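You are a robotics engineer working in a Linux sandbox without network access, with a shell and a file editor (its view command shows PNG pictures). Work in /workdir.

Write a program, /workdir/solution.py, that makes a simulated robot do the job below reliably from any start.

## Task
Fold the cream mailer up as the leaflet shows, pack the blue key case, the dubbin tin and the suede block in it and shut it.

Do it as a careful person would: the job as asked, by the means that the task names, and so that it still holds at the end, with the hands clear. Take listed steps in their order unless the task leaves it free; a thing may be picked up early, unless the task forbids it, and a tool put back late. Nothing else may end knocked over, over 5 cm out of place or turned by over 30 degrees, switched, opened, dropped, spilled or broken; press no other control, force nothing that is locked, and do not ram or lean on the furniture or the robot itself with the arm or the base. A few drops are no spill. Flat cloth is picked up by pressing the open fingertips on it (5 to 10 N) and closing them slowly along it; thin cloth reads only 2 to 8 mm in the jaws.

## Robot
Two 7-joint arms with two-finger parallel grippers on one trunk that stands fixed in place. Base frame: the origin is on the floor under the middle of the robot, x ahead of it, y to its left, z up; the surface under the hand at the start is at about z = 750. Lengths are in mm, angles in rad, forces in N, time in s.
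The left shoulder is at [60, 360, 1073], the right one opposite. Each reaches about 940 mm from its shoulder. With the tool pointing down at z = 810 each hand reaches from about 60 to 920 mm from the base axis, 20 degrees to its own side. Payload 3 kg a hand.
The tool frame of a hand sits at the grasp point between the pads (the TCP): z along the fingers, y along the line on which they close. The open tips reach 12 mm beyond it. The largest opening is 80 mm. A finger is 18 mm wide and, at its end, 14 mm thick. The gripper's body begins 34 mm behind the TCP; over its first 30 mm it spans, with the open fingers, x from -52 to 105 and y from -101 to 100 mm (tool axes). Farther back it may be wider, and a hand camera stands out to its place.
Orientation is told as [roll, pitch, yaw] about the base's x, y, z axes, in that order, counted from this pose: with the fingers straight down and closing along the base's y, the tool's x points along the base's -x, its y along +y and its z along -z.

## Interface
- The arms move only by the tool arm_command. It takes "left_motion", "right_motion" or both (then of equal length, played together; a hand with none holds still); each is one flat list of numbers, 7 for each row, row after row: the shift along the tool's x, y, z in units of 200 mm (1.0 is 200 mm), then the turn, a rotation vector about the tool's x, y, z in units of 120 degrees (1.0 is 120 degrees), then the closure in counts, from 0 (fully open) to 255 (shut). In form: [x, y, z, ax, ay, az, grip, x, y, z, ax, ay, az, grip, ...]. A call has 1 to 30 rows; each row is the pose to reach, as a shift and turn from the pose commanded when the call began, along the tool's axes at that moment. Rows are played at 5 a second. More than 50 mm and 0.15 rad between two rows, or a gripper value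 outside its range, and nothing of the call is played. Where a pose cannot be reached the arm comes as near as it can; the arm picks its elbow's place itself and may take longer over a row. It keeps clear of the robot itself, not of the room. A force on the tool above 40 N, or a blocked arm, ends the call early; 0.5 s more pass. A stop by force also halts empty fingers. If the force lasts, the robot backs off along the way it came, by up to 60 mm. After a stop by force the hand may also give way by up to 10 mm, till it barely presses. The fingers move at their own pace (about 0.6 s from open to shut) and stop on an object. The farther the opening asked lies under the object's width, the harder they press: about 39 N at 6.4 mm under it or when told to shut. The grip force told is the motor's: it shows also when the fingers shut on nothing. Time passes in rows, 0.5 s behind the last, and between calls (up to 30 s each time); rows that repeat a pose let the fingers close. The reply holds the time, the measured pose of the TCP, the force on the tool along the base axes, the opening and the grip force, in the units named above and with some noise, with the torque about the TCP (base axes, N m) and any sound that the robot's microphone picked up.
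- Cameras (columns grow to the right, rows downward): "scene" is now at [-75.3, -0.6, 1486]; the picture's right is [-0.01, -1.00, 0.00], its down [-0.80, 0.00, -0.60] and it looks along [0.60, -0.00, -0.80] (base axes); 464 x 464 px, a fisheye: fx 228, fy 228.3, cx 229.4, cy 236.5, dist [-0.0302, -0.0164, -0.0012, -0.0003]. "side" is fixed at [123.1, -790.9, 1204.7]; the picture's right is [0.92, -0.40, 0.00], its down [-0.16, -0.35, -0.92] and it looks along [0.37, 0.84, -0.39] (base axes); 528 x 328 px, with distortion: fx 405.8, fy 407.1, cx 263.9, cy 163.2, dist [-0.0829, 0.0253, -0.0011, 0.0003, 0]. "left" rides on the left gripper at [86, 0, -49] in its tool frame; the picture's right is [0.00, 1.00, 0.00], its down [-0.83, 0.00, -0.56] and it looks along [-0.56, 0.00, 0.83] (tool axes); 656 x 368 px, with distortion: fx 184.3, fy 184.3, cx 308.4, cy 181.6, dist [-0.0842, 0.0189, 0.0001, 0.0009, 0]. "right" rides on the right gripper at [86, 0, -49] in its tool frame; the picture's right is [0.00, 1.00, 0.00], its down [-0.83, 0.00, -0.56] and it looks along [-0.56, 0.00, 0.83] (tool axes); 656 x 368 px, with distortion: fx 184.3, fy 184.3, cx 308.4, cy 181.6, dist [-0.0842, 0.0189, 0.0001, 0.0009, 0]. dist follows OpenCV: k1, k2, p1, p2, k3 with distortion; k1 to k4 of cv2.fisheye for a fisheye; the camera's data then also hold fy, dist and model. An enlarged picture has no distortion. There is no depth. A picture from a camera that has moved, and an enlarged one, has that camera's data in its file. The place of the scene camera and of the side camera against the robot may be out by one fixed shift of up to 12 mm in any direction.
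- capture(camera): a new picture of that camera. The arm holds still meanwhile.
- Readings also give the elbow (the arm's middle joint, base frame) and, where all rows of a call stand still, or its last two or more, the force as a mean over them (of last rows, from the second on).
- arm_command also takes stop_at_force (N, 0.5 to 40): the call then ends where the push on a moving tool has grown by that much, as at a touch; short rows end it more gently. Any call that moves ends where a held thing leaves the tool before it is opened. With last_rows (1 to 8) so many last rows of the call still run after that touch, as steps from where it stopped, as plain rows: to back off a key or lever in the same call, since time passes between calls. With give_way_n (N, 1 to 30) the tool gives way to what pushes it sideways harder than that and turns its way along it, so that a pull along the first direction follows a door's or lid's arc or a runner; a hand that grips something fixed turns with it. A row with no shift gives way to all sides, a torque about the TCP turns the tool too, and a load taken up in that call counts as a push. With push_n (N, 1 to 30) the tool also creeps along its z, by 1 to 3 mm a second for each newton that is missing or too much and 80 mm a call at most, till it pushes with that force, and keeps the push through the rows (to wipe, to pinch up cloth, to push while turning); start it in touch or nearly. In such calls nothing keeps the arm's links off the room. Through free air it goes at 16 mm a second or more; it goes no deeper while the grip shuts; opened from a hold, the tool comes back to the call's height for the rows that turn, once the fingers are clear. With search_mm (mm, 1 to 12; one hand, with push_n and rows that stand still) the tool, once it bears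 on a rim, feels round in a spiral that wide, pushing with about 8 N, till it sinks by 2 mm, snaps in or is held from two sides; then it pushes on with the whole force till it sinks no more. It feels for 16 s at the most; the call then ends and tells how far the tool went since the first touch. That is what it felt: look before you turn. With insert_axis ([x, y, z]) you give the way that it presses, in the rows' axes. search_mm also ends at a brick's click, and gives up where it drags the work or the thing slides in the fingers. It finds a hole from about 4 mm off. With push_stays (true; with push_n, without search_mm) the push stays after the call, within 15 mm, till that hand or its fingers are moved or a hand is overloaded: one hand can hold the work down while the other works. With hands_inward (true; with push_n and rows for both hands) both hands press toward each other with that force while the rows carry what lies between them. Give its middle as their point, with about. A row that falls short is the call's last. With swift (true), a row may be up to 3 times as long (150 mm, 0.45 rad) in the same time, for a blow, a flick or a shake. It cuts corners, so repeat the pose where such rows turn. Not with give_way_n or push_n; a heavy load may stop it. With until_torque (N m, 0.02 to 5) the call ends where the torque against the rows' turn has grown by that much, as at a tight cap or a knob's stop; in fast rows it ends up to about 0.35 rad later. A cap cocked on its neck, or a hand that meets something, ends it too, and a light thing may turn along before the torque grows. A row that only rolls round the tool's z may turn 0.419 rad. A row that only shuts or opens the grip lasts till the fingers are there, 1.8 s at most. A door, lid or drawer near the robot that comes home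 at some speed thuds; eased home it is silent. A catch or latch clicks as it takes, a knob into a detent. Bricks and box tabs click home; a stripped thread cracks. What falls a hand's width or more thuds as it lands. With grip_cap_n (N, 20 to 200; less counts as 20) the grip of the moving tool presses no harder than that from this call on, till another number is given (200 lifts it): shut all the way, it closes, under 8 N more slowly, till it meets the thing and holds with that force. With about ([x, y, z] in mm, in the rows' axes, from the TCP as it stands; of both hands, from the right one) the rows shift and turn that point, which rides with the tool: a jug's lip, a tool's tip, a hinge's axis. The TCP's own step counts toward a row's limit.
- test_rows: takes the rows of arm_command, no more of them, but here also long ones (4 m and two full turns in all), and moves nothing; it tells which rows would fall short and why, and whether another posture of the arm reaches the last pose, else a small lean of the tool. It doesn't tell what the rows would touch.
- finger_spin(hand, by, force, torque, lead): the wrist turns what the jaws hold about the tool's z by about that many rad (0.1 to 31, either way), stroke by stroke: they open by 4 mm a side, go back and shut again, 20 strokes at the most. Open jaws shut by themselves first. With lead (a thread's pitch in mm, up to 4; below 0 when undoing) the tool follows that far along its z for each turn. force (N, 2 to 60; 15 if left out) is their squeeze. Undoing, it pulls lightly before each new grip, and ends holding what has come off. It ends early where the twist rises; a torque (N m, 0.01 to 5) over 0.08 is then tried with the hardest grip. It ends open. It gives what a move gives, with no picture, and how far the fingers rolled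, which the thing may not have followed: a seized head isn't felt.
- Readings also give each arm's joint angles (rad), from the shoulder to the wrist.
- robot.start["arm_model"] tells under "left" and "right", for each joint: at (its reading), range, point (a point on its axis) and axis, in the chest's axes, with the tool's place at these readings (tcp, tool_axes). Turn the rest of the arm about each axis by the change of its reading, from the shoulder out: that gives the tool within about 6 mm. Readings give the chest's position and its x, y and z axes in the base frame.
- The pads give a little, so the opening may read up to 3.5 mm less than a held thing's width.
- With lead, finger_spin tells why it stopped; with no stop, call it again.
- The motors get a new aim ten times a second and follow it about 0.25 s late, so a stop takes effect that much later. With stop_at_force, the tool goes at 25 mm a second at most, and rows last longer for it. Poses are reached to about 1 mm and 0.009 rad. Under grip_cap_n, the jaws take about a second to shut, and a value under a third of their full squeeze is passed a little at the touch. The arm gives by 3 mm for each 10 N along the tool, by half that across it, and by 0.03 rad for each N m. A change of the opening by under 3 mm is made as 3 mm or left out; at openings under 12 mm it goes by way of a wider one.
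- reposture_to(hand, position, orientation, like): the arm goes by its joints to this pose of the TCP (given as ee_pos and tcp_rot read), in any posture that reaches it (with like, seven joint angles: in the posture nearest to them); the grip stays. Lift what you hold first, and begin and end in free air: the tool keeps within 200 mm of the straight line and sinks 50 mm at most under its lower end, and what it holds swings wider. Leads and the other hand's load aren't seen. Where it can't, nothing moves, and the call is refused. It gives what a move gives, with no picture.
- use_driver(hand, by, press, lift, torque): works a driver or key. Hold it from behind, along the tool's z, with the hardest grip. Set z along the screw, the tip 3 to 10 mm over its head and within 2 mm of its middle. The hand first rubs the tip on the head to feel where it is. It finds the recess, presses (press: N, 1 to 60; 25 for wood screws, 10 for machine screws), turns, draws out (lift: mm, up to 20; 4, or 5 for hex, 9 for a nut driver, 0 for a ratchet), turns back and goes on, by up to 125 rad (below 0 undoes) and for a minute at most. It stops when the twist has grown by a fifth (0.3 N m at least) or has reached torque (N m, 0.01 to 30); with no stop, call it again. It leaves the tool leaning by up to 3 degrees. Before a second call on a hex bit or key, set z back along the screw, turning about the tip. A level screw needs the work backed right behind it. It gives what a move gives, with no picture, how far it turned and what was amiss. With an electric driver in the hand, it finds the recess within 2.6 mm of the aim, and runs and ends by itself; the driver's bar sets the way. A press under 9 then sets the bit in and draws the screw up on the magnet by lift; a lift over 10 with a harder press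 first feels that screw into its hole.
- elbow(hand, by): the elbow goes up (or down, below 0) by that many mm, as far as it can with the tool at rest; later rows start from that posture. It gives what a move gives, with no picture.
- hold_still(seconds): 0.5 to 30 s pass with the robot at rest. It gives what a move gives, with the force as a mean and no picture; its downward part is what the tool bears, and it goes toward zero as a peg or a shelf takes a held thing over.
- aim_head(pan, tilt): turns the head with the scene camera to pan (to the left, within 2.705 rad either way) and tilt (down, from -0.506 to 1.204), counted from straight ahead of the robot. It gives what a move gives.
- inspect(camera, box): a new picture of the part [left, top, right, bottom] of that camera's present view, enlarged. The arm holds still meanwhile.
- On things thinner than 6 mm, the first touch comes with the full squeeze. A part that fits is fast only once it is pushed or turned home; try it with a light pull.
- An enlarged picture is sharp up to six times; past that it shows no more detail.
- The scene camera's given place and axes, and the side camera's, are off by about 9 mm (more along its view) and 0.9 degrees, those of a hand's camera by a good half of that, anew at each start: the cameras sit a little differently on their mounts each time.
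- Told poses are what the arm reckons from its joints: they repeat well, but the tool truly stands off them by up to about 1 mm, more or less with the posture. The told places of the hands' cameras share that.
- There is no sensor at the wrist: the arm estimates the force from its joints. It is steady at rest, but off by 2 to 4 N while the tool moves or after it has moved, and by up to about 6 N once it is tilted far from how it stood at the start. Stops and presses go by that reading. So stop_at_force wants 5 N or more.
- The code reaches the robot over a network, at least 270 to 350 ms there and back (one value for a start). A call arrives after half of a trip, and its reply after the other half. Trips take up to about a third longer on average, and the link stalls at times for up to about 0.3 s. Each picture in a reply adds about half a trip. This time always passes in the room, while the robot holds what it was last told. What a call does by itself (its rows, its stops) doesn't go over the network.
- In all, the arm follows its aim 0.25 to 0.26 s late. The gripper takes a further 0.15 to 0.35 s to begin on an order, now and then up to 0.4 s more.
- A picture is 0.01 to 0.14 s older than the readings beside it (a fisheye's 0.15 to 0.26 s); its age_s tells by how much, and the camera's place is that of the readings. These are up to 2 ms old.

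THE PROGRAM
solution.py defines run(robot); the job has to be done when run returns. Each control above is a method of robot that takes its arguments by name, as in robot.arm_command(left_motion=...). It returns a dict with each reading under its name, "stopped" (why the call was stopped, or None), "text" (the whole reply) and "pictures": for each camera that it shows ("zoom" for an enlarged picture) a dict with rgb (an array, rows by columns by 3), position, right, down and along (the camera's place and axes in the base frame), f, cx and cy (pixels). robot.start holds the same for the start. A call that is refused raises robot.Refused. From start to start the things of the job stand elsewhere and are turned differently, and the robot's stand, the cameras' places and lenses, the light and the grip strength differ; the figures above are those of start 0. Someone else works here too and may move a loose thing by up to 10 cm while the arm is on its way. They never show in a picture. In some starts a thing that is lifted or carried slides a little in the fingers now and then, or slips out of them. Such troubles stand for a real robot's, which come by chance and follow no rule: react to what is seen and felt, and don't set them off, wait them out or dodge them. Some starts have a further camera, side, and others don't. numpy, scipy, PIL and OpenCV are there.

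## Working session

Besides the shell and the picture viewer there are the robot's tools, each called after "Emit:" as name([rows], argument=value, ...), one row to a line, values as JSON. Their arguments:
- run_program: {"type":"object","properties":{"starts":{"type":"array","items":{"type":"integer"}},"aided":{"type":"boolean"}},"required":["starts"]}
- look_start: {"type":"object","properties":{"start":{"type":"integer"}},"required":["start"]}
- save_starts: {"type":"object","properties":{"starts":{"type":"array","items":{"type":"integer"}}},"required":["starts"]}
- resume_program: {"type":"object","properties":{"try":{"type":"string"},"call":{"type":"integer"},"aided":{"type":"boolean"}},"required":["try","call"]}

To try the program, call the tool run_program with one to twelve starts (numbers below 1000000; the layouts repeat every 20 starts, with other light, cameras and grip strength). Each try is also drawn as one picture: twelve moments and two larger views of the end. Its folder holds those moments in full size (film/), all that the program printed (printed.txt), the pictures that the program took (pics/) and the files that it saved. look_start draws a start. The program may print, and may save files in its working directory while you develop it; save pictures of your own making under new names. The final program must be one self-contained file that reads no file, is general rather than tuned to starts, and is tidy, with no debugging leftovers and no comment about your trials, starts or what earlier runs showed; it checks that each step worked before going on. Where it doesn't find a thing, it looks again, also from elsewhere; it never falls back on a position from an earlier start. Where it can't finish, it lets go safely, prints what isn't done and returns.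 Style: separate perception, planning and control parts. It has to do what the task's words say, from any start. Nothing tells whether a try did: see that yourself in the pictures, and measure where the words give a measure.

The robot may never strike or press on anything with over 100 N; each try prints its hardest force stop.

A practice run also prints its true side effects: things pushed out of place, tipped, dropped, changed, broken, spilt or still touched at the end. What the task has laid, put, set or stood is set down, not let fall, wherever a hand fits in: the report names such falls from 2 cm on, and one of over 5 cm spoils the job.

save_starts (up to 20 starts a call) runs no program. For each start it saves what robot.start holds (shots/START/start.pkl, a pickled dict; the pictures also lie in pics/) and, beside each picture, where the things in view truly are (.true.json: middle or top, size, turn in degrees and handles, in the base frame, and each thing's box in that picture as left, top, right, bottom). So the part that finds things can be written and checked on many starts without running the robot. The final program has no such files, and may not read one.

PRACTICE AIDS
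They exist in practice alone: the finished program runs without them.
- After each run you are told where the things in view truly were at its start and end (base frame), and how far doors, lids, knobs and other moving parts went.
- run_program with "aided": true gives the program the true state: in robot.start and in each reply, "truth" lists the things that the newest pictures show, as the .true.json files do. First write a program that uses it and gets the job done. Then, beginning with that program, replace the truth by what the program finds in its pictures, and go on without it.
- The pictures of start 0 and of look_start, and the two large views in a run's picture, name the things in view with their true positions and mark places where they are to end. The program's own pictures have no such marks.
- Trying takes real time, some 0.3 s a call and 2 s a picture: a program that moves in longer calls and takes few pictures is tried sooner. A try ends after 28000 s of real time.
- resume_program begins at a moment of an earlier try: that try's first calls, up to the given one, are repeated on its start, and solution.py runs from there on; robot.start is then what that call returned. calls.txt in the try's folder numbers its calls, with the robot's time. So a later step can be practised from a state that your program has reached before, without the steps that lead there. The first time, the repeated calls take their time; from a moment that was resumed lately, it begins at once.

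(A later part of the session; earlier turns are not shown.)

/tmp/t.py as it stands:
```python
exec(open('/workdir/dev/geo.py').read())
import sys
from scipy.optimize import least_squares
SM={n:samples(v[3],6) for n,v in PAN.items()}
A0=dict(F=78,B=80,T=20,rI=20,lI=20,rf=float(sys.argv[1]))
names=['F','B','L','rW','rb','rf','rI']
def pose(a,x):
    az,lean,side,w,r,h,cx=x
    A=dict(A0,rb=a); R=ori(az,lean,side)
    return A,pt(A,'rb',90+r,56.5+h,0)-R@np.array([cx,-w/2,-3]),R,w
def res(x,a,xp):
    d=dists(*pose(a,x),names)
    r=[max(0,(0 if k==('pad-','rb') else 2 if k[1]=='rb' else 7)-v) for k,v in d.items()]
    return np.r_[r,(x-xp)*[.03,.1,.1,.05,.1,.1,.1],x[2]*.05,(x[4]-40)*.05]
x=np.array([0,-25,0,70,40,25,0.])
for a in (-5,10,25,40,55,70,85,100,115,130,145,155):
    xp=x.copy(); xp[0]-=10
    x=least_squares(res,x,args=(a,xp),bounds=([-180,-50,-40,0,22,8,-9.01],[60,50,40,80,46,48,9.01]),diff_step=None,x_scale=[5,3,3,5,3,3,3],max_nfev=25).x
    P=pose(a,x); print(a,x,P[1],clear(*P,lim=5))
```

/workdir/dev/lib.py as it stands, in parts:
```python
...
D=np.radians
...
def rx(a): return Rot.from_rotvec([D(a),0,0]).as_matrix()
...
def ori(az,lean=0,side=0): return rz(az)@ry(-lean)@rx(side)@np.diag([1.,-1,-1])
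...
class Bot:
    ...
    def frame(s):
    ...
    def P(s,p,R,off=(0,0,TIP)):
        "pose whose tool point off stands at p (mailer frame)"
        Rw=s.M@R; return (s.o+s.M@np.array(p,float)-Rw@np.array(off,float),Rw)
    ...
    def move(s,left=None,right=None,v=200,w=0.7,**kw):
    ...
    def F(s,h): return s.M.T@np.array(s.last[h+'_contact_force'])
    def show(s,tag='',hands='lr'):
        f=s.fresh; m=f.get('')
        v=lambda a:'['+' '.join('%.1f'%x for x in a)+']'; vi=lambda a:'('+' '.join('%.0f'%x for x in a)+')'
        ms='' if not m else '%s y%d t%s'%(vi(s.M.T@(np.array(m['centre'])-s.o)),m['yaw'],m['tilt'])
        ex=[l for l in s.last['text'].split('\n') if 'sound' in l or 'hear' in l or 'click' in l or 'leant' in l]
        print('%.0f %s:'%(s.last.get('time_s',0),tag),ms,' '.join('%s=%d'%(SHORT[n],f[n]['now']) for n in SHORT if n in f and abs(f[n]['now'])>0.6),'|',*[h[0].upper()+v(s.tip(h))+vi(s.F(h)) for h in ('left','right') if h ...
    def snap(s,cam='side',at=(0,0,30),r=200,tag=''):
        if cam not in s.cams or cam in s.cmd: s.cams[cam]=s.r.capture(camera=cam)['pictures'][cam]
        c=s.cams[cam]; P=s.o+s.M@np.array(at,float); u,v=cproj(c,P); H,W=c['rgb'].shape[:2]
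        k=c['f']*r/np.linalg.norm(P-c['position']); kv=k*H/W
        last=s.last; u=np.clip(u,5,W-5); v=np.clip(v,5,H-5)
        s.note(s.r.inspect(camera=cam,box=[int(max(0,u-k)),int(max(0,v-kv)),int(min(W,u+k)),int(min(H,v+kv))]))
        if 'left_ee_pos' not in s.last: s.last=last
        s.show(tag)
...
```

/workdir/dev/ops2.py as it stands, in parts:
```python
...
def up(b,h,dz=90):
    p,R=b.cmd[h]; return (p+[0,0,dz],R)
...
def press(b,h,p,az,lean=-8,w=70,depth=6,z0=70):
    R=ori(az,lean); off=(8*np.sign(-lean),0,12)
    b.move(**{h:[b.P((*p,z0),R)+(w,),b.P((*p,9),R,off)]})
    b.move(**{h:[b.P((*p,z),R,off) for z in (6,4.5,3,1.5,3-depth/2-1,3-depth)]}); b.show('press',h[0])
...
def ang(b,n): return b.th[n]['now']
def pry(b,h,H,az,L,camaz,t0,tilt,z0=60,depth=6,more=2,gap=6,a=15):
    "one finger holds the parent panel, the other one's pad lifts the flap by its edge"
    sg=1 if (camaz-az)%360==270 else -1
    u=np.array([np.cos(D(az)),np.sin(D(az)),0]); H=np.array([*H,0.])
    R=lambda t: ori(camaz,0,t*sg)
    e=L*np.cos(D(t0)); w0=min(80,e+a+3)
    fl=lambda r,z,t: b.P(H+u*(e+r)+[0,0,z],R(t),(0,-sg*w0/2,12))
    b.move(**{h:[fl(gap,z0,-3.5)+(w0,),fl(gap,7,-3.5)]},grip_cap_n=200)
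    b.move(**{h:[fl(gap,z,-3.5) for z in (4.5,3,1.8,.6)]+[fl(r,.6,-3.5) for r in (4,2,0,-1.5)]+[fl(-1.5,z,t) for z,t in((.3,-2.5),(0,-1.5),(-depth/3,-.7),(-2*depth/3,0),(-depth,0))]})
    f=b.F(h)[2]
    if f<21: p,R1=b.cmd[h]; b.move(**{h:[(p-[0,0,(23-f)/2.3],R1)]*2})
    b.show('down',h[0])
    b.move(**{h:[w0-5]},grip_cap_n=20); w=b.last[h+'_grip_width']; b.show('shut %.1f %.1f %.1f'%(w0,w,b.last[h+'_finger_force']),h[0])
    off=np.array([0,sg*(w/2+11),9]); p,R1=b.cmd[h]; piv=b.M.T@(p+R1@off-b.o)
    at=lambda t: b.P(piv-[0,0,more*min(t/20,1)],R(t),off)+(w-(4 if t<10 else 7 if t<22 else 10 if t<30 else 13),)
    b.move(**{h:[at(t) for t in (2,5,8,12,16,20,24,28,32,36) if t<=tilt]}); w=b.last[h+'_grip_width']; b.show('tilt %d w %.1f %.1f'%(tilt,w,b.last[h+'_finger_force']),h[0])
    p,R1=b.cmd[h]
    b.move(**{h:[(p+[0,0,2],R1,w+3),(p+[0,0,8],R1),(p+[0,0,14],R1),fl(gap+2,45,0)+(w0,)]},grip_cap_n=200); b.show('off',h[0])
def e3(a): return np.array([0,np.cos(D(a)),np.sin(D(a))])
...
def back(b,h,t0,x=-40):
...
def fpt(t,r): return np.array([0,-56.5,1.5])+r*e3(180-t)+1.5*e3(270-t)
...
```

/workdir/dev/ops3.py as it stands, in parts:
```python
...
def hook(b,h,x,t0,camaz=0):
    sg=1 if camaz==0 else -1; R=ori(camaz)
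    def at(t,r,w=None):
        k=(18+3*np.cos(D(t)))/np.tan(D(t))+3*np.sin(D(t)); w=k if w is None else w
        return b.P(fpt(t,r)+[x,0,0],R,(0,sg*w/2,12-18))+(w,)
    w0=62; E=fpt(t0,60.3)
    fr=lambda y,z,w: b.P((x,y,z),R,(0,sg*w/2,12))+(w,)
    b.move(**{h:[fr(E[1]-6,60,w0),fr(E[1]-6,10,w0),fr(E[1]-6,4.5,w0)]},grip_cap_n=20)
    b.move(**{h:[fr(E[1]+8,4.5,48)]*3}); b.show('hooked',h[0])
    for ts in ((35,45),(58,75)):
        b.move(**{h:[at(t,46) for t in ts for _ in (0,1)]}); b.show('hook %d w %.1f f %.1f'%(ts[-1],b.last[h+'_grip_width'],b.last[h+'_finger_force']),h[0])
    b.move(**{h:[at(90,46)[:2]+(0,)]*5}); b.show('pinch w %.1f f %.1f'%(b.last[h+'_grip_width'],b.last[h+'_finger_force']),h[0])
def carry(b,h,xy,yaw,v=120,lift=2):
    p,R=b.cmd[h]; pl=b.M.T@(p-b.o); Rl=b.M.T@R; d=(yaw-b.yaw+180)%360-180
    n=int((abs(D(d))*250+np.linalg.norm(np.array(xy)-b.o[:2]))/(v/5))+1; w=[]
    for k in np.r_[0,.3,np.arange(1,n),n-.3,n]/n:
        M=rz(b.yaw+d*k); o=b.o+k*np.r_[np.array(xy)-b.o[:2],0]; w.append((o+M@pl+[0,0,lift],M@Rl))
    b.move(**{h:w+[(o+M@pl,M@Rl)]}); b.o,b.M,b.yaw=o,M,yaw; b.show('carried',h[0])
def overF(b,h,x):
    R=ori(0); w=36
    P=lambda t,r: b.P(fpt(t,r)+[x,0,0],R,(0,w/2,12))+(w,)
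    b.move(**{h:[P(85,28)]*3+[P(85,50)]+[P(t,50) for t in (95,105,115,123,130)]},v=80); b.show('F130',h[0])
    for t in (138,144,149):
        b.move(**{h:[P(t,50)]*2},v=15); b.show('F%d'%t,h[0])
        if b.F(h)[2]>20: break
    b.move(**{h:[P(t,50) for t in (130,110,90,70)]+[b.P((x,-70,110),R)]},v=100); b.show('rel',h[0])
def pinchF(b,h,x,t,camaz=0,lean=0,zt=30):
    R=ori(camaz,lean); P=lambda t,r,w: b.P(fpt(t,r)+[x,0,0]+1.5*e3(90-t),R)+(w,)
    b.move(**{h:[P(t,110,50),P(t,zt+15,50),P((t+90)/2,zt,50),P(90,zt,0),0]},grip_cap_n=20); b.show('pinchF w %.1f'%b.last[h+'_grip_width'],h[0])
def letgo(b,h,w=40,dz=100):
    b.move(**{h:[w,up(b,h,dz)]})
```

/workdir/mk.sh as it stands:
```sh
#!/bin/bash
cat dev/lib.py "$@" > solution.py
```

Emit:
run_program(starts=[17], aided=true)

```text
start 17: the program ran to its end; ended at 71 s after 32 calls; force stops 0; side effects: mailer left inner is still touched; picture: runs/023_start17/film.png
truly, at the start (base frame, mm): cream mailer middle [403.0, 3.0, 751.0], turned -91.0 degrees; blue key case middle [623.0, 300.0, 758.0], turned -105.0 degrees; cream mailer inside top [407.0, 3.0, 753.0], turned -91.0 degrees; dubbin tin middle [423.0, -266.0, 758.0], turned 6.0 degrees; suede block middle [618.0, -174.0, 758.0], turned -155.0 degrees; cream mailer left back ear middle [490.0, 117.0, 751.0], turned to 0.0 degrees (shut 90.0, open 0.0); cream mailer left inner wall middle [405.0, 194.0, 751.0], turned to 0.0 degrees (shut 90.0, open 0.0); cream mailer left wall top middle [404.0, 161.0, 751.0], turned to 0.0 degrees (shut 90.0, open 0.0); cream mailer left outer wall middle [404.0, 127.0, 751.0], turned to -0.0 degrees (shut 90.0, open 0.0); cream mailer left lid wing middle [577.0, 105.0, 751.0],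 turned to 0.0 degrees (shut 90.0, open 0.0); cream mailer back wall middle [490.0, 2.0, 751.0], turned to -0.0 degrees (shut 90.0, open 0.0); cream mailer left front ear middle [318.0, 118.0, 751.0], turned to -0.0 degrees (shut 90.0, open 0.0); cream mailer lid middle [575.0, 1.0, 751.0], turned to -0.0 degrees (shut 90.0, open 0.0); cream mailer tuck flap middle [657.0, 0.0, 751.0], turned to -0.0 degrees (shut 90.0, open 0.0); leaflet middle [775.0, -69.0, 895.0], turned -100.0 degrees; cream mailer front wall middle [316.0, 4.0, 751.0], turned to 0.0 degrees (shut 90.0, open 0.0)
truly, at the end (base frame, mm): cream mailer middle [368.0, 30.0, 752.0], turned -85.0 degrees; blue key case middle [623.0, 300.0, 758.0], turned -105.0 degrees; cream mailer inside top [372.0, 31.0, 753.0], turned -85.0 degrees; dubbin tin middle [600.0, -330.0, 758.0], turned 6.0 degrees; suede block middle [618.0, -174.0, 758.0], turned -155.0 degrees; cream mailer left inner wall middle [353.0, 221.0, 751.0], turned to 0.2 degrees (shut 90.0, open 0.0); cream mailer left wall top middle [355.0, 188.0, 751.0], turned to 0.3 degrees (shut 90.0, open 0.0); cream mailer left outer wall middle [358.0, 154.0, 752.0], turned to -0.6 degrees (shut 90.0, open 0.0); cream mailer front wall middle [303.0, 25.0, 781.0], turned to 72.6 degrees (shut 90.0, open 0.0); cream mailer left front ear middle [294.0, 140.0, 780.0], turned to -1.0 degrees (shut 90.0, open 0.0); cream mailer left back ear middle [444.0, 152.0, 752.0], turned to 0.6 degrees (shut 90.0, open 0.0); cream mailer right front ear middle [313.0, -89.0, 780.0], turned to -0.4 degrees (shut 90.0, open 0.0); cream mailer left lid wing middle [532.0, 149.0, 752.0], turned to 0.6 degrees (shut 90.0, open 0.0); cream mailer back wall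 middle [455.0, 38.0, 752.0], turned to -0.3 degrees (shut 90.0, open 0.0); cream mailer right outer wall middle [379.0, -93.0, 752.0], turned to 0.0 degrees (shut 90.0, open 0.0); cream mailer right wall top middle [382.0, -127.0, 752.0], turned to -0.1 degrees (shut 90.0, open 0.0)
truly, parts that move: cream mailer left back ear turns from 90 (shut) to 0 (open) degrees: 0 at the start, 0 to 0.6 on the way, 0.6 at the end; cream mailer left inner wall turns from 90 (shut) to 0 (open) degrees: 0 at the start, 0 to 5.3 on the way, 0.2 at the end; cream mailer left wall top turns from 90 (shut) to 0 (open) degrees: 0 at the start, -0.1 to 3.5 on the way, 0.3 at the end; cream mailer left outer wall turns from 90 (shut) to 0 (open) degrees: -0 at the start, -9 to 0.8 on the way, -0.6 at the end; cream mailer left lid wing turns from 90 (shut) to 0 (open) degrees: 0 at the start, 0 to 0.6 on the way, 0.6 at the end; cream mailer back wall turns from 90 (shut) to 0 (open) degrees: -0 at the start, -0.6 to 4.8 on the way, -0.3 at the end; cream mailer left front ear turns from 90 (shut) to 0 (open) degrees: -0 at the start, -1.1 to -0 on the way, -1 at the end; cream mailer lid turns from 90 (shut) to 0 (open) degrees: -0 at the start, -0 to 0.3 on the way, 0.3 at the end
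9 : (403 3 2) y-91 t0  | L[499.1 184.3 241.6](0 0 -1) R[600.3 -330.2 119.7](-0 0 -0)
frame [402.9   3.  750. ] -90.58
9 : (-0 0 2) y-91 t0  | L[-182.3 94.4 241.6](-0 0 -1) R[331.2 200.8 119.7](-0 -1 -0)
frame [402.6   2.9 750. ] -91.0
21 down: (-0 3 1) y-91 t0  | R[-35.6 -76.0 1.9](5 -4 22)
23 shut 78.3 76.1 6.5: (-0 3 1) y-91 t0  | R[-35.7 -75.9 1.9](5 -4 23)
26 tilt 24 w 70.5 9.5: (-0 3 1) y-91 t0 F=31 | R[-36.2 -71.9 19.3](4 -3 26)
28 off: (-0 4 1) y-91 t0 F=11 | R[-34.7 -85.8 44.9](-1 1 1)
frame [406.6   2.8 750. ] -90.97
34 down: (-0 1 1) y-91 t0 F=10 | R[-35.6 -74.9 1.8](6 -4 24)
40 shut 77.2 78.0 14.1: (-0 1 1) y-91 t0 F=10 | R[-35.7 -74.7 1.8](6 -4 25)
42 tilt 32 w 67.2 4.4: (-0 1 1) y-91 t0 F=56 | R[-36.0 -65.0 25.2](2 2 26)
45 off: (-0 1 2) y-91 t0 F=25 | R[-34.7 -84.6 45.1](1 1 -1)
frame [407.8   3.  750. ] -91.1
48 hooked: (-0 0 2) y-91 t0 F=25 | R[-34.8 -79.8 5.0](-0 0 1)
50 hook 45 w 23.0 f 4.6: (0 -3 3) y-91 t2 B=1 F=41 | R[-34.8 -79.5 15.6](1 1 0)
52 hook 75 w 11.9 f 11.8: (-0 3 8) y-91 t5 B=4 F=56 | R[-34.8 -65.8 28.1](1 3 -0)
54 pinch w 2.7 f 23.3: (-0 0 7) y-91 t5 B=4 F=83 | R[-34.4 -56.4 29.9](0 2 1)
54 : (-0 0 7) y-91 t5 B=4 F=83 | L[-249.3 -5.6 199.6](0 0 -1) R[-34.4 -56.4 29.9](0 2 1)
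frame [408.2   2.6 750. ] -91.18
56 carried: (0 0 7) y-90 t5 B=4 F=83 | R[-34.5 -56.9 30.3](-2 2 -1)
frame [350.  30. 750.] -90.0
61 press: (-1 0 11) y-90 t0 F=89 lI=5 lO=-9 lT=3 | L[-202.3 -0.2 5.9](0 -2 18)
64 F130: (-1 19 12) y-85 t4 F=115 lI=1 lO=0 lT=1 lf=-1 | R[-33.5 -9.5 40.4](1 -4 -1)
66 F138: (-1 19 1) y-85 t0 F=120 lf=-1 | R[-34.5 -3.7 36.8](1 -3 2)
67 F144: (-1 19 1) y-85 t0 F=128 lf=-1 | R[-34.7 0.8 34.2](-1 -0 2)
68 F149: (-1 19 1) y-85 t0 F=134 lf=-1 | R[-34.9 3.3 30.2](-1 -1 4)
71 rel: (0 19 2) y-85 t0 F=72 lf=-1 | R[-34.1 -70.6 109.4](-1 1 0)
frame [368.6  30.4 750. ] -85.23
71 : (0 -1 2) y-85 t0 F=72 lf=-1 | L[-202.9 -0.3 5.9](-0 3 16) R[-41.0 -86.1 109.4](-1 1 0)
```

```bash
cd /workdir; python - <<'E'
s=open('dev/ops3.py').read()
s=s.replace("""    b.move(**{h:[P(85,28)]*3+[P(85,50)]+[P(t,50) for t in (95,105,115,123,130)]},v=80); b.show('F130',h[0])
    for t in (138,144,149):""","""    b.move(**{h:[P(t,r) for t,r in ((70,40),(85,48),(95,50),(105,50),(115,50),(123,50),(130,50))]},v=80); b.show('F130',h[0])
    for t in (138,144,149,153):""")
s=s.replace("b.move(**{h:[at(90,46)[:2]+(0,)]*5})","b.move(**{h:[at(90,46)[:2]+(0,)]*4+[at(90,39)[:2]]})")
open('dev/ops3.py','w').write(s)
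E
cat > dev/e9.py <<'E'
def run(robot):
    b=Bot(robot); b.snap('scene',r=330); b.frame()
    b.move(right=[40]); b.frame(); b.show('open')
    press(b,'left',(-210,0),-180,-20,depth=5)
    overF(b,'right',-35); b.frame()
    b.snap('scene',at=(0,110,0),r=100)
    b.move(right=[b.P((-20,230,110),ori(0))])
    pry(b,'right',(-20,227),90,54,0,0,32); b.frame()
    back(b,'right',ang(b,'tuck flap')); b.frame()
    b.move(left=[up(b,'left',10),up(b,'left',120)],right=[b.P((150,-100,200),ori(0))])
    b.snap('scene',at=(0,0,0),r=100); b.frame()
    pinchF(b,'right',35,ang(b,'front wall')); b.frame()
    carry(b,'right',(470,0),-90); letgo(b,'right'); b.frame()
    b.snap('side',at=(0,0,30),r=200)
E
./mk.sh dev/ops2.py dev/ops3.py dev/e9.py; tail -14 runs/023_start17/calls.txt
```

```text
19 48.4 s arm_command
20 50.1 s arm_command
21 51.7 s arm_command
22 53.6 s arm_command
23 53.9 s inspect
24 56.3 s arm_command
25 58.9 s arm_command
26 61.0 s arm_command
27 63.8 s arm_command
28 65.5 s arm_command
29 66.9 s arm_command
30 68.4 s arm_command
31 70.8 s arm_command
32 71.1 s inspect
```

Emit:
resume_program(try="runs/023_start17", call=24, aided=true)

```text
start 17: the program ran to its end; ended at 131 s after 37 calls; force stops 1, the hardest at 40 N; side effects: none; picture: runs/024_start17/film.png
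truly, at the start (base frame, mm): cream mailer middle [403.0, 3.0, 751.0], turned -91.0 degrees; blue key case middle [623.0, 300.0, 758.0], turned -105.0 degrees; cream mailer inside top [407.0, 3.0, 753.0], turned -91.0 degrees; dubbin tin middle [423.0, -266.0, 758.0], turned 6.0 degrees; suede block middle [618.0, -174.0, 758.0], turned -155.0 degrees; cream mailer left back ear middle [490.0, 117.0, 751.0], turned to 0.0 degrees (shut 90.0, open 0.0); cream mailer left inner wall middle [405.0, 194.0, 751.0], turned to 0.0 degrees (shut 90.0, open 0.0); cream mailer left wall top middle [404.0, 161.0, 751.0], turned to 0.0 degrees (shut 90.0, open 0.0); cream mailer left outer wall middle [404.0, 127.0, 751.0], turned to -0.0 degrees (shut 90.0, open 0.0); cream mailer left lid wing middle [577.0, 105.0, 751.0], turned to 0.0 degrees (shut 90.0, open 0.0); cream mailer back wall middle [490.0, 2.0, 751.0], turned to -0.0 degrees (shut 90.0, open 0.0); cream mailer left front ear middle [318.0, 118.0, 751.0], turned to -0.0 degrees (shut 90.0, open 0.0); cream mailer lid middle [575.0, 1.0, 751.0], turned to -0.0 degrees (shut 90.0, open 0.0); cream mailer tuck flap middle [657.0, 0.0, 751.0], turned to -0.0 degrees (shut 90.0, open 0.0); leaflet middle [775.0, -69.0, 895.0], turned -100.0 degrees; cream mailer front wall middle [316.0, 4.0, 751.0], turned to 0.0 degrees (shut 90.0, open 0.0)
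truly, at the end (base frame, mm): cream mailer middle [461.0, -2.0, 752.0], turned -91.0 degrees; blue key case middle [623.0, 300.0, 758.0], turned -105.0 degrees; cream mailer inside top [465.0, -2.0, 753.0], turned -91.0 degrees; dubbin tin middle [600.0, -330.0, 758.0], turned 6.0 degrees; suede block middle [618.0, -174.0, 758.0], turned -155.0 degrees; cream mailer front wall middle [397.0, -1.0, 781.0], turned to 74.7 degrees (shut 90.0, open 0.0); cream mailer right front ear middle [395.0, -116.0, 780.0], turned to -1.2 degrees (shut 90.0, open 0.0); cream mailer left front ear middle [398.0, 114.0, 780.0], turned to -1.2 degrees (shut 90.0, open 0.0); cream mailer left inner wall middle [464.0, 189.0, 752.0], turned to 0.0 degrees (shut 90.0, open 0.0); cream mailer right outer wall middle [459.0, -126.0, 752.0], turned to 0.1 degrees (shut 90.0, open 0.0); cream mailer left wall top middle [464.0, 156.0, 752.0], turned to -0.0 degrees (shut 90.0, open 0.0); cream mailer right wall top middle [459.0, -159.0, 752.0], turned to -0.0 degrees (shut 90.0, open 0.0); cream mailer left outer wall middle [463.0, 122.0, 752.0], turned to 0.1 degrees (shut 90.0, open 0.0); cream mailer back wall middle [548.0, -3.0, 751.0], turned to 0.0 degrees (shut 90.0, open 0.0); cream mailer right back ear middle [545.0, -118.0, 752.0], turned to 0.1 degrees (shut 90.0, open 0.0); cream mailer right inner wall middle [458.0, -193.0, 752.0], turned to -0.0 degrees (shut 90.0, open 0.0)
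truly, parts that move: cream mailer left back ear turns from 90 (shut) to 0 (open) degrees: 0 at the start, 0 to 0.5 on the way, 0.4 at the end; cream mailer left inner wall turns from 90 (shut) to 0 (open) degrees: 0 at the start, 0 to 0.8 on the way, 0 at the end; cream mailer left wall top turns from 90 (shut) to 0 (open) degrees: 0 at the start, -0.2 to 0.5 on the way, -0 at the end; cream mailer left outer wall turns from 90 (shut) to 0 (open) degrees: -0 at the start, -0.8 to 0.6 on the way, 0.1 at the end; cream mailer left lid wing turns from 90 (shut) to 0 (open) degrees: 0 at the start, 0 to 0.7 on the way, 0.6 at the end; cream mailer back wall turns from 90 (shut) to 0 (open) degrees: -0 at the start, -0.3 to 4.8 on the way, 0 at the end; cream mailer left front ear turns from 90 (shut) to 0 (open) degrees: -0 at the start, -1.5 to -0 on the way, -1.2 at the end; cream mailer lid turns from 90 (shut) to 0 (open) degrees: -0 at the start, -0.6 to 0.2 on the way, 0.2 at the end
56 : (350 30 7) y-90 t5 B=4 F=83 | L[406.7 252.2 199.6](1 -0 -1) R[293.0 64.6 30.2](2 2 -1)
frame [350.  30. 750.] -90.0
frame [365.4  30.4 750. ] -90.89
59 open: (0 -0 4) y-91 t2 B=1 F=48 | L[-222.4 37.9 199.6](0 1 -1) R[-33.9 -73.0 29.4](-1 1 -0)
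64 press: (0 4 4) y-90 t0 F=48 lI=0 lO=0 | L[-202.5 1.1 6.1](-0 -3 17)
66 F130: (-2 22 2) y-86 t0 F=108 | R[-34.6 -8.2 40.9](-0 -1 1)
68 F138: (-2 22 1) y-86 t0 F=117 | R[-35.7 -2.8 37.6](-1 -1 5)
69 F144: (-2 22 1) y-86 t0 F=126 | R[-35.8 1.4 33.3](1 -2 4)
70 F149: (-2 22 1) y-86 t0 F=132 | R[-35.6 3.7 29.7](1 -1 3)
72 F153: (-2 22 1) y-86 t0 F=136 lf=-1 rf=-1 | R[-36.1 5.3 27.8](0 -0 7)
74 rel: (-2 22 2) y-86 t0 F=74 lW=0 lf=-1 rf=-1 | R[-34.9 -70.3 109.9](-1 1 0)
frame [387.2  32.2 750. ] -85.78
74 : (0 -0 2) y-86 t0 F=74 lW=0 lf=-1 rf=-1 | L[-201.1 -1.5 5.9](0 1 16) R[-40.8 -88.8 109.9](-1 1 0)
84 down: (0 -0 2) y-86 t0 lW=0 lf=-1 | R[-20.0 245.4 2.1](4 1 21)
90 shut 72.0 72.1 10.9: (0 -0 2) y-86 t0 lf=-1 | R[-20.0 245.2 2.2](5 1 22)
92 tilt 32 w 58.3 0.0: (-1 1 2) y-86 t0 T=6 lf=-1 | R[-21.7 236.0 23.3](1 -5 20)
95 off: (0 -0 2) y-86 t0 T=6 lf=-1 | R[-20.5 252.5 43.3](-0 1 -1)
frame [386.7  32.4 750. ] -86.0
98 under: (0 -2 2) y-86 t0 F=74 T=6 lf=-1 | R[-39.0 250.6 2.5](1 6 1)
  !! right err 262.0 stopped in row 4 (left hand): the force on the tool passed i []
99 B75: (-5 -19 2) y-88 t0 F=74 T=5 lf=-1 | R[-35.3 241.8 5.2](-0 0 2)
103 B118: (-8 -34 2) y-89 t0 F=74 lf=-1 rf=-1 | R[-42.8 -78.1 174.4](2 2 -1)
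105 closed: (-9 -34 2) y-89 t0 F=74 lf=-1 rf=-1 | R[-42.5 -61.6 159.7](3 2 -1)
108 B130: (-9 -34 2) y-89 t0 F=74 lf=-1 | R[18.5 32.9 36.4](1 1 -2)
109 B138: (-9 -34 2) y-89 t0 F=74 lf=-1 | R[18.6 28.6 32.0](1 2 0)
111 B144: (-9 -34 2) y-89 t0 F=74 lf=-1 | R[18.5 25.5 27.4](-1 0 -1)
113 B150: (-9 -34 2) y-89 t0 F=74 lf=-1 | R[18.2 22.2 22.9](1 3 -1)
114 B155: (-9 -34 2) y-89 t0 F=74 lf=-1 | R[19.0 19.9 19.2](0 1 -0)
118 rel: (-9 -34 2) y-89 t0 F=74 lf=-1 | R[148.6 160.1 198.6](1 1 -1)
frame [352.4  39.  750. ] -89.05
121 : (-0 -0 2) y-89 t0 F=74 lf=-1 rf=-1 | L[-194.9 19.8 125.7](-1 0 -0) R[147.6 -100.8 197.2](-1 1 1)
frame [352.1  38.9 750. ] -89.2
124 pinchF w 10.5: (0 8 2) y-89 t0 F=74 lf=-1 rf=-1 | R[33.1 -57.1 28.9](-0 3 2)
frame [360.4  39.4 750. ] -88.7
127 carried: (2 -9 2) y-91 t0 F=89 lf=-1 rf=-1 | R[33.4 -66.1 29.6](-1 1 0)
frame [461.4  -1.6 750. ] -90.89
129 : (0 -0 2) y-91 t0 F=74 lf=-1 rf=-1 | L[-234.3 -96.1 125.7](-0 -1 0) R[32.9 -56.7 129.4](-1 1 0)
```

```bash
cd /workdir; cat >> dev/ops3.py <<'E'
def turnF(b,h,ts):
    "turn the pinched front wall about its crease"
    p,R=b.cmd[h]; H=b.o+b.M@[0,-56.5,1.5]; w=[]
    for t in ts:
        Q=b.M@rx(90-t)@b.M.T; w.append((H+Q@(p-H),Q@R))
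    b.move(**{h:w}); b.show('turnF %d'%ts[-1],h[0])
E
cat > dev/e9.py <<'E'
def run(robot):
    b=Bot(robot); b.snap('scene',r=330); b.frame()
    b.move(right=[up(b,'right',-6)]*2); b.show('seat'); 
    c=b.cmd['right']; turnF(b,'right',(100,110,120,122)); b.move(right=[c]); turnF(b,'right',(80,70)); b.move(right=[40,up(b,'right',40)]); b.frame(); b.show('open')
    b.snap('scene',at=(0,110,0),r=100)
    b.move(right=[b.P((-20,-40,110),ori(0)),b.P((-20,230,110),ori(0))])
    for t in (24,32): pry(b,'right',(-20,227),90,54,0,ang(b,'tuck flap'),t); b.frame()
    press(b,'left',(-210,0),-180,-20,depth=5); print(b.last['left_wrist_torque'])
    back(b,'right',ang(b,'tuck flap')); b.frame()
    b.move(left=[up(b,'left',10),up(b,'left',120)],right=[b.P((150,-100,200),ori(0))])
    b.snap('scene',at=(0,0,0),r=100); b.frame()
    pinchF(b,'right',35,ang(b,'front wall')); b.move(right=[0,0]); b.frame()
    carry(b,'right',(470,0),-90); letgo(b,'right',56); b.frame()
    b.snap('side',at=(0,0,30),r=200)
E
./mk.sh dev/ops2.py dev/ops3.py dev/e9.py
```

```text
(no output)
```

Emit:
resume_program(try="runs/023_start17", call=24, aided=true)

```text
start 17: the program ran to its end; ended at 148 s after 42 calls; force stops 0; side effects: none; picture: runs/025_start17/film.png
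truly, at the start (base frame, mm): cream mailer middle [403.0, 3.0, 751.0], turned -91.0 degrees; blue key case middle [623.0, 300.0, 758.0], turned -105.0 degrees; cream mailer inside top [407.0, 3.0, 753.0], turned -91.0 degrees; dubbin tin middle [423.0, -266.0, 758.0], turned 6.0 degrees; suede block middle [618.0, -174.0, 758.0], turned -155.0 degrees; cream mailer left back ear middle [490.0, 117.0, 751.0], turned to 0.0 degrees (shut 90.0, open 0.0); cream mailer left inner wall middle [405.0, 194.0, 751.0], turned to 0.0 degrees (shut 90.0, open 0.0); cream mailer left wall top middle [404.0, 161.0, 751.0], turned to 0.0 degrees (shut 90.0, open 0.0); cream mailer left outer wall middle [404.0, 127.0, 751.0], turned to -0.0 degrees (shut 90.0, open 0.0); cream mailer left lid wing middle [577.0, 105.0, 751.0], turned to 0.0 degrees (shut 90.0, open 0.0); cream mailer back wall middle [490.0, 2.0, 751.0], turned to -0.0 degrees (shut 90.0, open 0.0); cream mailer left front ear middle [318.0, 118.0, 751.0], turned to -0.0 degrees (shut 90.0, open 0.0); cream mailer lid middle [575.0, 1.0, 751.0], turned to -0.0 degrees (shut 90.0, open 0.0); cream mailer tuck flap middle [657.0, 0.0, 751.0], turned to -0.0 degrees (shut 90.0, open 0.0); leaflet middle [775.0, -69.0, 895.0], turned -100.0 degrees; cream mailer front wall middle [316.0, 4.0, 751.0], turned to 0.0 degrees (shut 90.0, open 0.0)
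truly, at the end (base frame, mm): cream mailer middle [471.0, 0.0, 751.0], turned -90.0 degrees; blue key case middle [623.0, 300.0, 758.0], turned -105.0 degrees; cream mailer inside top [475.0, 0.0, 753.0], turned -90.0 degrees; dubbin tin middle [600.0, -330.0, 758.0], turned 6.0 degrees; suede block middle [618.0, -174.0, 758.0], turned -155.0 degrees; cream mailer front wall middle [400.0, -1.0, 778.0], turned to 60.2 degrees (shut 90.0, open 0.0); cream mailer right front ear middle [401.0, -116.0, 777.0], turned to -0.0 degrees (shut 90.0, open 0.0); cream mailer lid middle [555.0, 0.0, 864.0], turned to 0.6 degrees (shut 90.0, open 0.0); cream mailer right lid wing middle [556.0, -105.0, 865.0], turned to 0.3 degrees (shut 90.0, open 0.0); cream mailer tuck flap middle [564.0, 0.0, 944.0], turned to 23.1 degrees (shut 90.0, open 0.0); cream mailer back wall middle [535.0, 0.0, 781.0], turned to 76.0 degrees (shut 90.0, open 0.0); cream mailer left front ear middle [400.0, 114.0, 777.0], turned to 0.0 degrees (shut 90.0, open 0.0); cream mailer right outer wall middle [472.0, -124.0, 752.0], turned to 0.0 degrees (shut 90.0, open 0.0); cream mailer left inner wall middle [471.0, 191.0, 752.0], turned to 0.1 degrees (shut 90.0, open 0.0); cream mailer right back ear middle [538.0, -115.0, 779.0], turned to -5.7 degrees (shut 90.0, open 0.0); cream mailer right wall top middle [472.0, -158.0, 752.0], turned to -0.0 degrees (shut 90.0, open 0.0)
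truly, parts that move: cream mailer left back ear turns from 90 (shut) to 0 (open) degrees: 0 at the start, -19.1 to 0.1 on the way, -5.7 at the end; cream mailer left inner wall turns from 90 (shut) to 0 (open) degrees: 0 at the start, 0 to 0.2 on the way, 0.1 at the end; cream mailer left wall top turns from 90 (shut) to 0 (open) degrees: 0 at the start, -0.2 to 0 on the way, -0.1 at the end; cream mailer left outer wall turns from 90 (shut) to 0 (open) degrees: -0 at the start, -0.2 to 0.1 on the way, 0.1 at the end; cream mailer left lid wing turns from 90 (shut) to 0 (open) degrees: 0 at the start, 0 to 0.2 on the way, 0.2 at the end; cream mailer back wall turns from 90 (shut) to 0 (open) degrees: -0 at the start, -0.1 to 145.7 on the way, 76 at the end; cream mailer left front ear turns from 90 (shut) to 0 (open) degrees: -0 at the start, -0 to -0 on the way, 0 at the end; cream mailer lid turns from 90 (shut) to 0 (open) degrees: -0 at the start, -0 to 10.7 on the way, 0.6 at the end
52.2 199.6](1 -0 -1) R[293.0 64.6 30.2](2 2 -1)
frame [350.   29.9 750. ] -90.0
59 seat: (-0 0 4) y-90 t2 B=2 F=86 | L[-222.3 56.8 199.6](1 1 -1) R[-35.1 -56.8 23.8](-2 2 -0)
62 turnF 122: (-1 3 3) y-90 t2 B=1 F=119 | R[-35.6 -44.4 20.8](0 2 1)
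65 turnF 70: (-1 -2 4) y-90 t2 B=1 F=68 | R[-35.4 -64.8 22.3](-1 1 1)
frame [353.4  31.7 750. ] -90.27
67 open: (-0 -0 2) y-90 t0 F=60 | L[-221.1 52.3 199.6](0 1 -1) R[-33.1 -68.9 62.5](-1 1 1)
67 : (-0 -0 2) y-90 t0 F=60 | L[-221.1 52.3 199.6](0 1 -1) R[-33.1 -68.9 62.5](-1 1 1)
76 down: (-0 -1 2) y-90 t0  | R[-20.7 245.0 1.8](5 -1 23)
82 shut 72.0 71.8 11.5: (-0 -1 2) y-90 t0  | R[-20.6 244.9 1.9](5 -2 24)
85 tilt 24 w 60.8 0.0: (-0 2 2) y-90 t0 T=5 | R[-21.6 240.2 18.0](2 -0 23)
87 off: (-0 -1 2) y-90 t0 T=5 | R[-19.7 252.7 43.5](1 0 -2)
frame [351.8  32.3 750. ] -90.0
93 down: (0 -3 2) y-90 t0 T=6 | R[-20.9 243.8 2.0](5 -0 22)
99 shut 71.7 71.3 11.0: (0 -2 2) y-90 t0 T=6 | R[-21.0 243.6 2.1](4 -1 21)
102 tilt 32 w 61.6 6.8: (-2 -1 2) y-90 t0 T=51 | R[-21.7 236.4 24.6](1 -2 21)
104 off: (-1 -5 2) y-90 t0 T=22 | R[-19.7 253.0 43.5](-1 -0 0)
frame [347.5  32.6 750. ] -90.0
109 press: (-0 -0 2) y-90 t0 T=22 | L[-202.8 0.9 6.0](1 -2 19)
[-0.07, 0.11, 0.09]
112 under: (-0 -0 2) y-91 t0 F=59 T=22 | R[-39.8 246.4 2.1](-1 5 2)
116 B75: (-0 -0 2) y-91 t0 B=76 F=59 L=10 T=27 | R[-40.2 46.8 187.9](-1 1 1)
118 B118: (-0 -0 1) y-91 t0 B=120 F=59 L=9 T=26 | R[-40.5 -82.0 170.1](2 1 2)
120 closed: (-0 -0 2) y-91 t0 B=121 F=59 L=6 T=25 | R[-40.4 -65.6 155.5](2 1 1)
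123 B130: (-0 -0 1) y-91 t0 B=128 F=59 L=1 | R[19.5 34.2 38.7](0 1 4)
125 B138: (-0 -2 1) y-91 t0 B=135 F=59 L=1 lb=-1 rb=-1 | R[19.6 30.7 35.1](-1 6 3)
126 B144: (-0 -2 1) y-91 t0 B=139 F=59 L=1 lb=-5 rb=-5 | R[19.7 28.2 32.2](1 4 6)
128 B150: (-0 -2 1) y-91 t0 B=142 F=59 L=1 lb=-11 rb=-11 | R[19.6 26.0 29.7](1 7 10)
129 B155: (-0 -2 1) y-91 t0 B=145 F=59 L=1 lb=-19 rb=-19 | R[19.7 23.7 26.9](3 4 15)
134 rel: (-0 -2 2) y-91 t0 B=82 L=0 T=23 lb=-5 rb=-5 | R[150.2 162.6 198.8](-1 1 0)
frame [345.6  32.9 750. ] -91.0
136 : (-0 0 1) y-91 t0 L=0 T=23 lb=-5 | L[-202.8 -1.4 120.7](-0 -1 -2) R[149.9 -99.2 199.0](-0 1 1)
frame [346.  33. 750.] -91.0
139 pinchF w 26.2: (-1 15 1) y-89 t0 B=78 F=60 lb=-5 rb=-5 | R[34.7 -56.8 31.2](-1 2 0)
frame [347.4  32.4 750. ] -91.05
144 carried: (-0 -2 1) y-90 t0 B=76 F=90 rb=-5 | R[33.3 -58.1 34.1](0 -3 11)
frame [471.4  -0.5 750. ] -89.73
146 : (-0 -0 1) y-90 t0 B=76 F=60 T=23 | L[-236.7 -122.4 120.7](-1 -0 -0) R[33.3 -59.2 129.8](1 2 1)
```

```bash
cd /workdir; sed -i 's/A0=dict(F=78,B=80,T=20,rI=20,lI=20,rf=float(sys.argv\[1\]))/A0=dict(F=float(sys.argv[1]),B=77,T=20)/; s/\[60,50,40,80,46,48,9.01\]/[60,50,40,80,40.1,37,9.01]/' /tmp/t.py; python /tmp/t.py 62 > /tmp/o1 & python /tmp/t.py 80; wait; cat /tmp/o1
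```

```text
-5 [ 21.  -28.6   2.5  77.3  40.   28.7  -7.3] [147.4  33.4  20.8] pad-/rb=-1 fin-/rb=3
10 [ 11.2 -29.7   0.7  77.3  39.6  28.8  -7.4] [141.5  20.8  24.1] pad-/rb=-0 fin-/rb=4
25 [  1.1 -29.7   0.5  77.3  39.7  29.1  -7.6] [132.3   9.5  26.7] pad-/rb=-0
40 [ -6.2 -30.5  -0.4  72.7  39.7  29.3  -7.8] [122.8   2.6  29.2] pad-/rb=0
55 [-11.4 -32.8  -4.5  67.   39.3  29.8  -8.1] [113.6  -1.6  32.9] pad-/rb=0
70 [-23.9 -31.5  -6.9  61.3  39.1  31.4  -7.5] [98.5 -2.7 36.9] pad-/rb=0
85 [-32.5 -29.9  -9.6  61.3  40.   32.7  -9. ] [86.  -5.5 39.6] pad-/rb=1
100 [-48.4 -22.2 -12.5  61.3  40.1  37.   -9. ] [68.1 -1.5 46.5] pad-/rb=1
115 [-60.7 -14.7 -11.   61.3  40.1  37.   -9. ] [52.3  5.6 46.4] pad-/rb=1
130 [-70.5 -11.1  -5.7  74.3  40.1  37.   -9. ] [33.3 13.1 43.6] pad-/rb=1
145 [-79.3 -10.5  -0.7  74.   40.1  37.   -9. ] [23.2 26.1 38.9] pad-/rb=1 block/L=1 cam/F=4
155 [-90.  -11.   -9.1  75.   40.1  37.   -9. ] [16.8 37.6 42.8] block/L=-3 pad-/rb=1 cam/F=2
-5 [ 21.  -28.6   2.5  77.3  40.   28.7  -7.3] [147.4  33.4  20.8] pad-/rb=-1 fin-/rb=3
10 [ 11.2 -29.7   0.7  77.3  39.6  28.8  -7.4] [141.5  20.8  24.1] pad-/rb=-0 fin-/rb=4
25 [  1.1 -29.7   0.5  77.3  39.7  29.1  -7.6] [132.3   9.5  26.7] pad-/rb=-0
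40 [ -8.9 -29.7   0.4  77.3  39.8  29.1  -7.6] [120.3   0.3  28.7] pad-/rb=0
55 [-19.  -29.7   0.3  77.2  39.8  29.1  -7.5] [106.2  -6.   30.5] pad-/rb=0
70 [-24.9 -28.4  -1.5  75.8  39.3  29.6  -8.2] [94.5 -9.4 32.8] pad-/rb=0
85 [-35.6 -24.9  -4.7  75.2  39.8  31.4  -8.8] [ 79.5 -10.3  37.3] pad-/rb=1
100 [-48.8 -19.1  -7.1  75.2  40.1  34.1  -9. ] [62.2 -6.2 42.3] pad-/rb=1
115 [-59.8 -15.1  -6.4  75.2  40.1  35.8  -9. ] [46.4  1.8 43.6] pad-/rb=1
130 [-69.4 -12.4  -5.5  73.9  40.1  35.9  -9. ] [33.8 12.3 42.3] pad-/rb=1
145 [-76.9 -12.2  -2.4  75.2  40.1  36.5  -9. ] [23.2 24.3 39.2] pad-/rb=1 block/L=3
155 [-93.2 -16.1 -14.1  75.5  40.1  31.8  -9. ] [16.4 37.5 40.1] block/L=1 pad-/rb=1 cam/F=4
```

```bash
cd /workdir; python - <<'E'
s=open('dev/ops2.py').read()
s=s.replace("b.move(**{h:[w0-5]},grip_cap_n=20);","p,R1=b.cmd[h]; b.move(**{h:[(p-[0,0,.05*k],R1,w0-5) for k in range(1,5)]},grip_cap_n=20);")
open('dev/ops2.py','w').write(s)
E
cat >> dev/ops3.py <<'E'
exec(open('/workdir/dev/geo.py').read().split('\n',2)[2].split('def samples')[0]) if 0 else None
def overF(b,h,x,t0):
    w=30
    P=lambda t,r,dz=0: b.P(fpt(t,r)+[x,0,dz],ori(0,0,max(0,min(33,97-t))),(0,w/2,12))+(w,)
    b.move(**{h:[P(t0-8,52,40),P(t0-8,52)]})
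    b.move(**{h:[P(t,52) for t in (t0,t0+8,75,85,95,105,115,123,130)]},v=80); b.show('F130',h[0])
    for t in (138,144,150,155):
        b.move(**{h:[P(t,52)]*2},v=15); b.show('F%d'%t,h[0])
        if b.F(h)[2]>12: break
    b.move(**{h:[P(t,52) for t in (130,110,97)]+[b.P((x,-62,60),ori(0)),b.P((x,-62,110),ori(0))]},v=100); b.show('rel',h[0])
def mo(s,az,lean=0,side=0): return ori(az,lean,side) if s>0 else ori(180-az,lean,-side)
def earpt(t,a,r,hh,front):
    "outer face of a right ear whose wall stands at t"
    e=e3(t); n=e3(t+90); ex=np.array([1.,0,0]); d=np.cos(D(a))*ex+np.sin(D(a))*n; o=np.sin(D(a))*ex-np.cos(D(a))*n
    p=np.array([90,56.5,1.5])+hh*e+r*d+1.5*o
    return p*[1,-1,1] if front else p
BE=[(-5,18,-28,2,40,29),(25,0,-29,0,40,29),(55,-17,-30,-2,40,29),(85,-35,-26,-6,40,32),(100,-48,-20,-8,40,35),(115,-60,-15,-7,40,36),(130,-70,-12,-5,40,36),(145,-82,-11,-3,40,36),(160,-90,-12,-6,40,35)]
def backear(b,h,s,tB,amax=155):
    T=np.array(BE,float); w=76
    def P(a,d=(0,0,0)):
        az,lean,side,r,hh=[np.interp(a,T[:,0],T[:,i]) for i in range(1,6)]
        return b.P((earpt(tB,a,r,hh,0)+d)*[s,1,1],mo(s,az,lean,side),(-8,-s*w/2,9))+(w,)
    b.move(**{h:[P(-5,(55,8,90)),P(-5,(35,8,4)),P(-5,(0,7,0))]}); b.show('be0',h[0])
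    for As in ((-5,10,25,40,55,70,85),(100,115,130),(140,148,amax)):
        b.move(**{h:[P(a) for a in As]},v=100); b.show('be%d'%As[-1],h[0])
    b.move(**{h:[P(140),P(125),P(110),P(100,(0,-5,10)),P(100,(0,-10,50))]}); b.show('be off',h[0])
def frontear(b,h,s,tF,amax=160):
    def P(a,d=(0,0,0)):
        lean=np.interp(a,[0,60,100],[tF-95,tF-90,0]); k=np.array([np.clip(np.sin(D(a))*2.5,-1,1)*15.5,-np.clip(np.cos(D(a))*2.5,-1,1)*9])
        return b.P((earpt(tF,a,36,42,1)+d)*[s,1,1],ori(-90,lean),(k[1],-s*k[0],4))+(0,)
    b.move(**{h:[P(0,(0,-15,70)),P(0,(0,-10,0))]}); b.show('fe0',h[0])
    for As in ((0,10,20,35,50,65,80,90),(100,115,130),(140,150,amax)):
        b.move(**{h:[P(a) for a in As]},v=100); b.show('fe%d'%As[-1],h[0])
    b.move(**{h:[P(a) for a in (140,120,100,85)]+[P(80,(6,0,50))]}); b.show('fe off',h[0])
E
sed -i '/^exec(open/d' dev/ops3.py
cat > dev/e9.py <<'E'
def run(robot):
    b=Bot(robot); b.snap('scene',r=330); b.frame()
    b.move(right=[up(b,'right',-6)]*2); b.show('seat'); 
    c=b.cmd['right']; turnF(b,'right',(100,110,120,122)); b.move(right=[c]); turnF(b,'right',(80,64)); b.move(right=[40,up(b,'right',40)]); b.frame()
    press(b,'left',(-210,0),-180,-20,depth=6)
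    overF(b,'right',-35,ang(b,'front wall')); b.frame()
    b.snap('scene',at=(0,110,0),r=100)
    b.move(right=[b.P((-20,230,110),ori(0))])
    for t in (24,32): pry(b,'right',(-20,227),90,54,0,ang(b,'tuck flap'),t); b.frame()
    back(b,'right',ang(b,'tuck flap')); b.frame()
    b.move(left=[up(b,'left',10),up(b,'left',120)],right=[b.P((150,-100,200),ori(0))])
    b.snap('scene',at=(0,0,0),r=100); b.frame()
    pinchF(b,'right',35,ang(b,'front wall')); b.move(right=[0,0]); b.frame()
    carry(b,'right',(470,0),-90); letgo(b,'right',56); b.frame()
    b.snap('scene',at=(70,0,30),r=100); b.frame()
    press(b,'left',(-210,0),-180,-20,depth=6)
    b.move(right=[b.P((200,-30,160),ori(0))])
    backear(b,'right',1,ang(b,'back wall')); b.frame()
    frontear(b,'right',1,ang(b,'front wall')); b.frame()
    b.move(right=[b.P((250,-30,200),ori(-90))])
    b.snap('side',at=(0,0,30),r=200)
E
./mk.sh dev/ops2.py dev/ops3.py dev/e9.py
```

```text
(no output)
```

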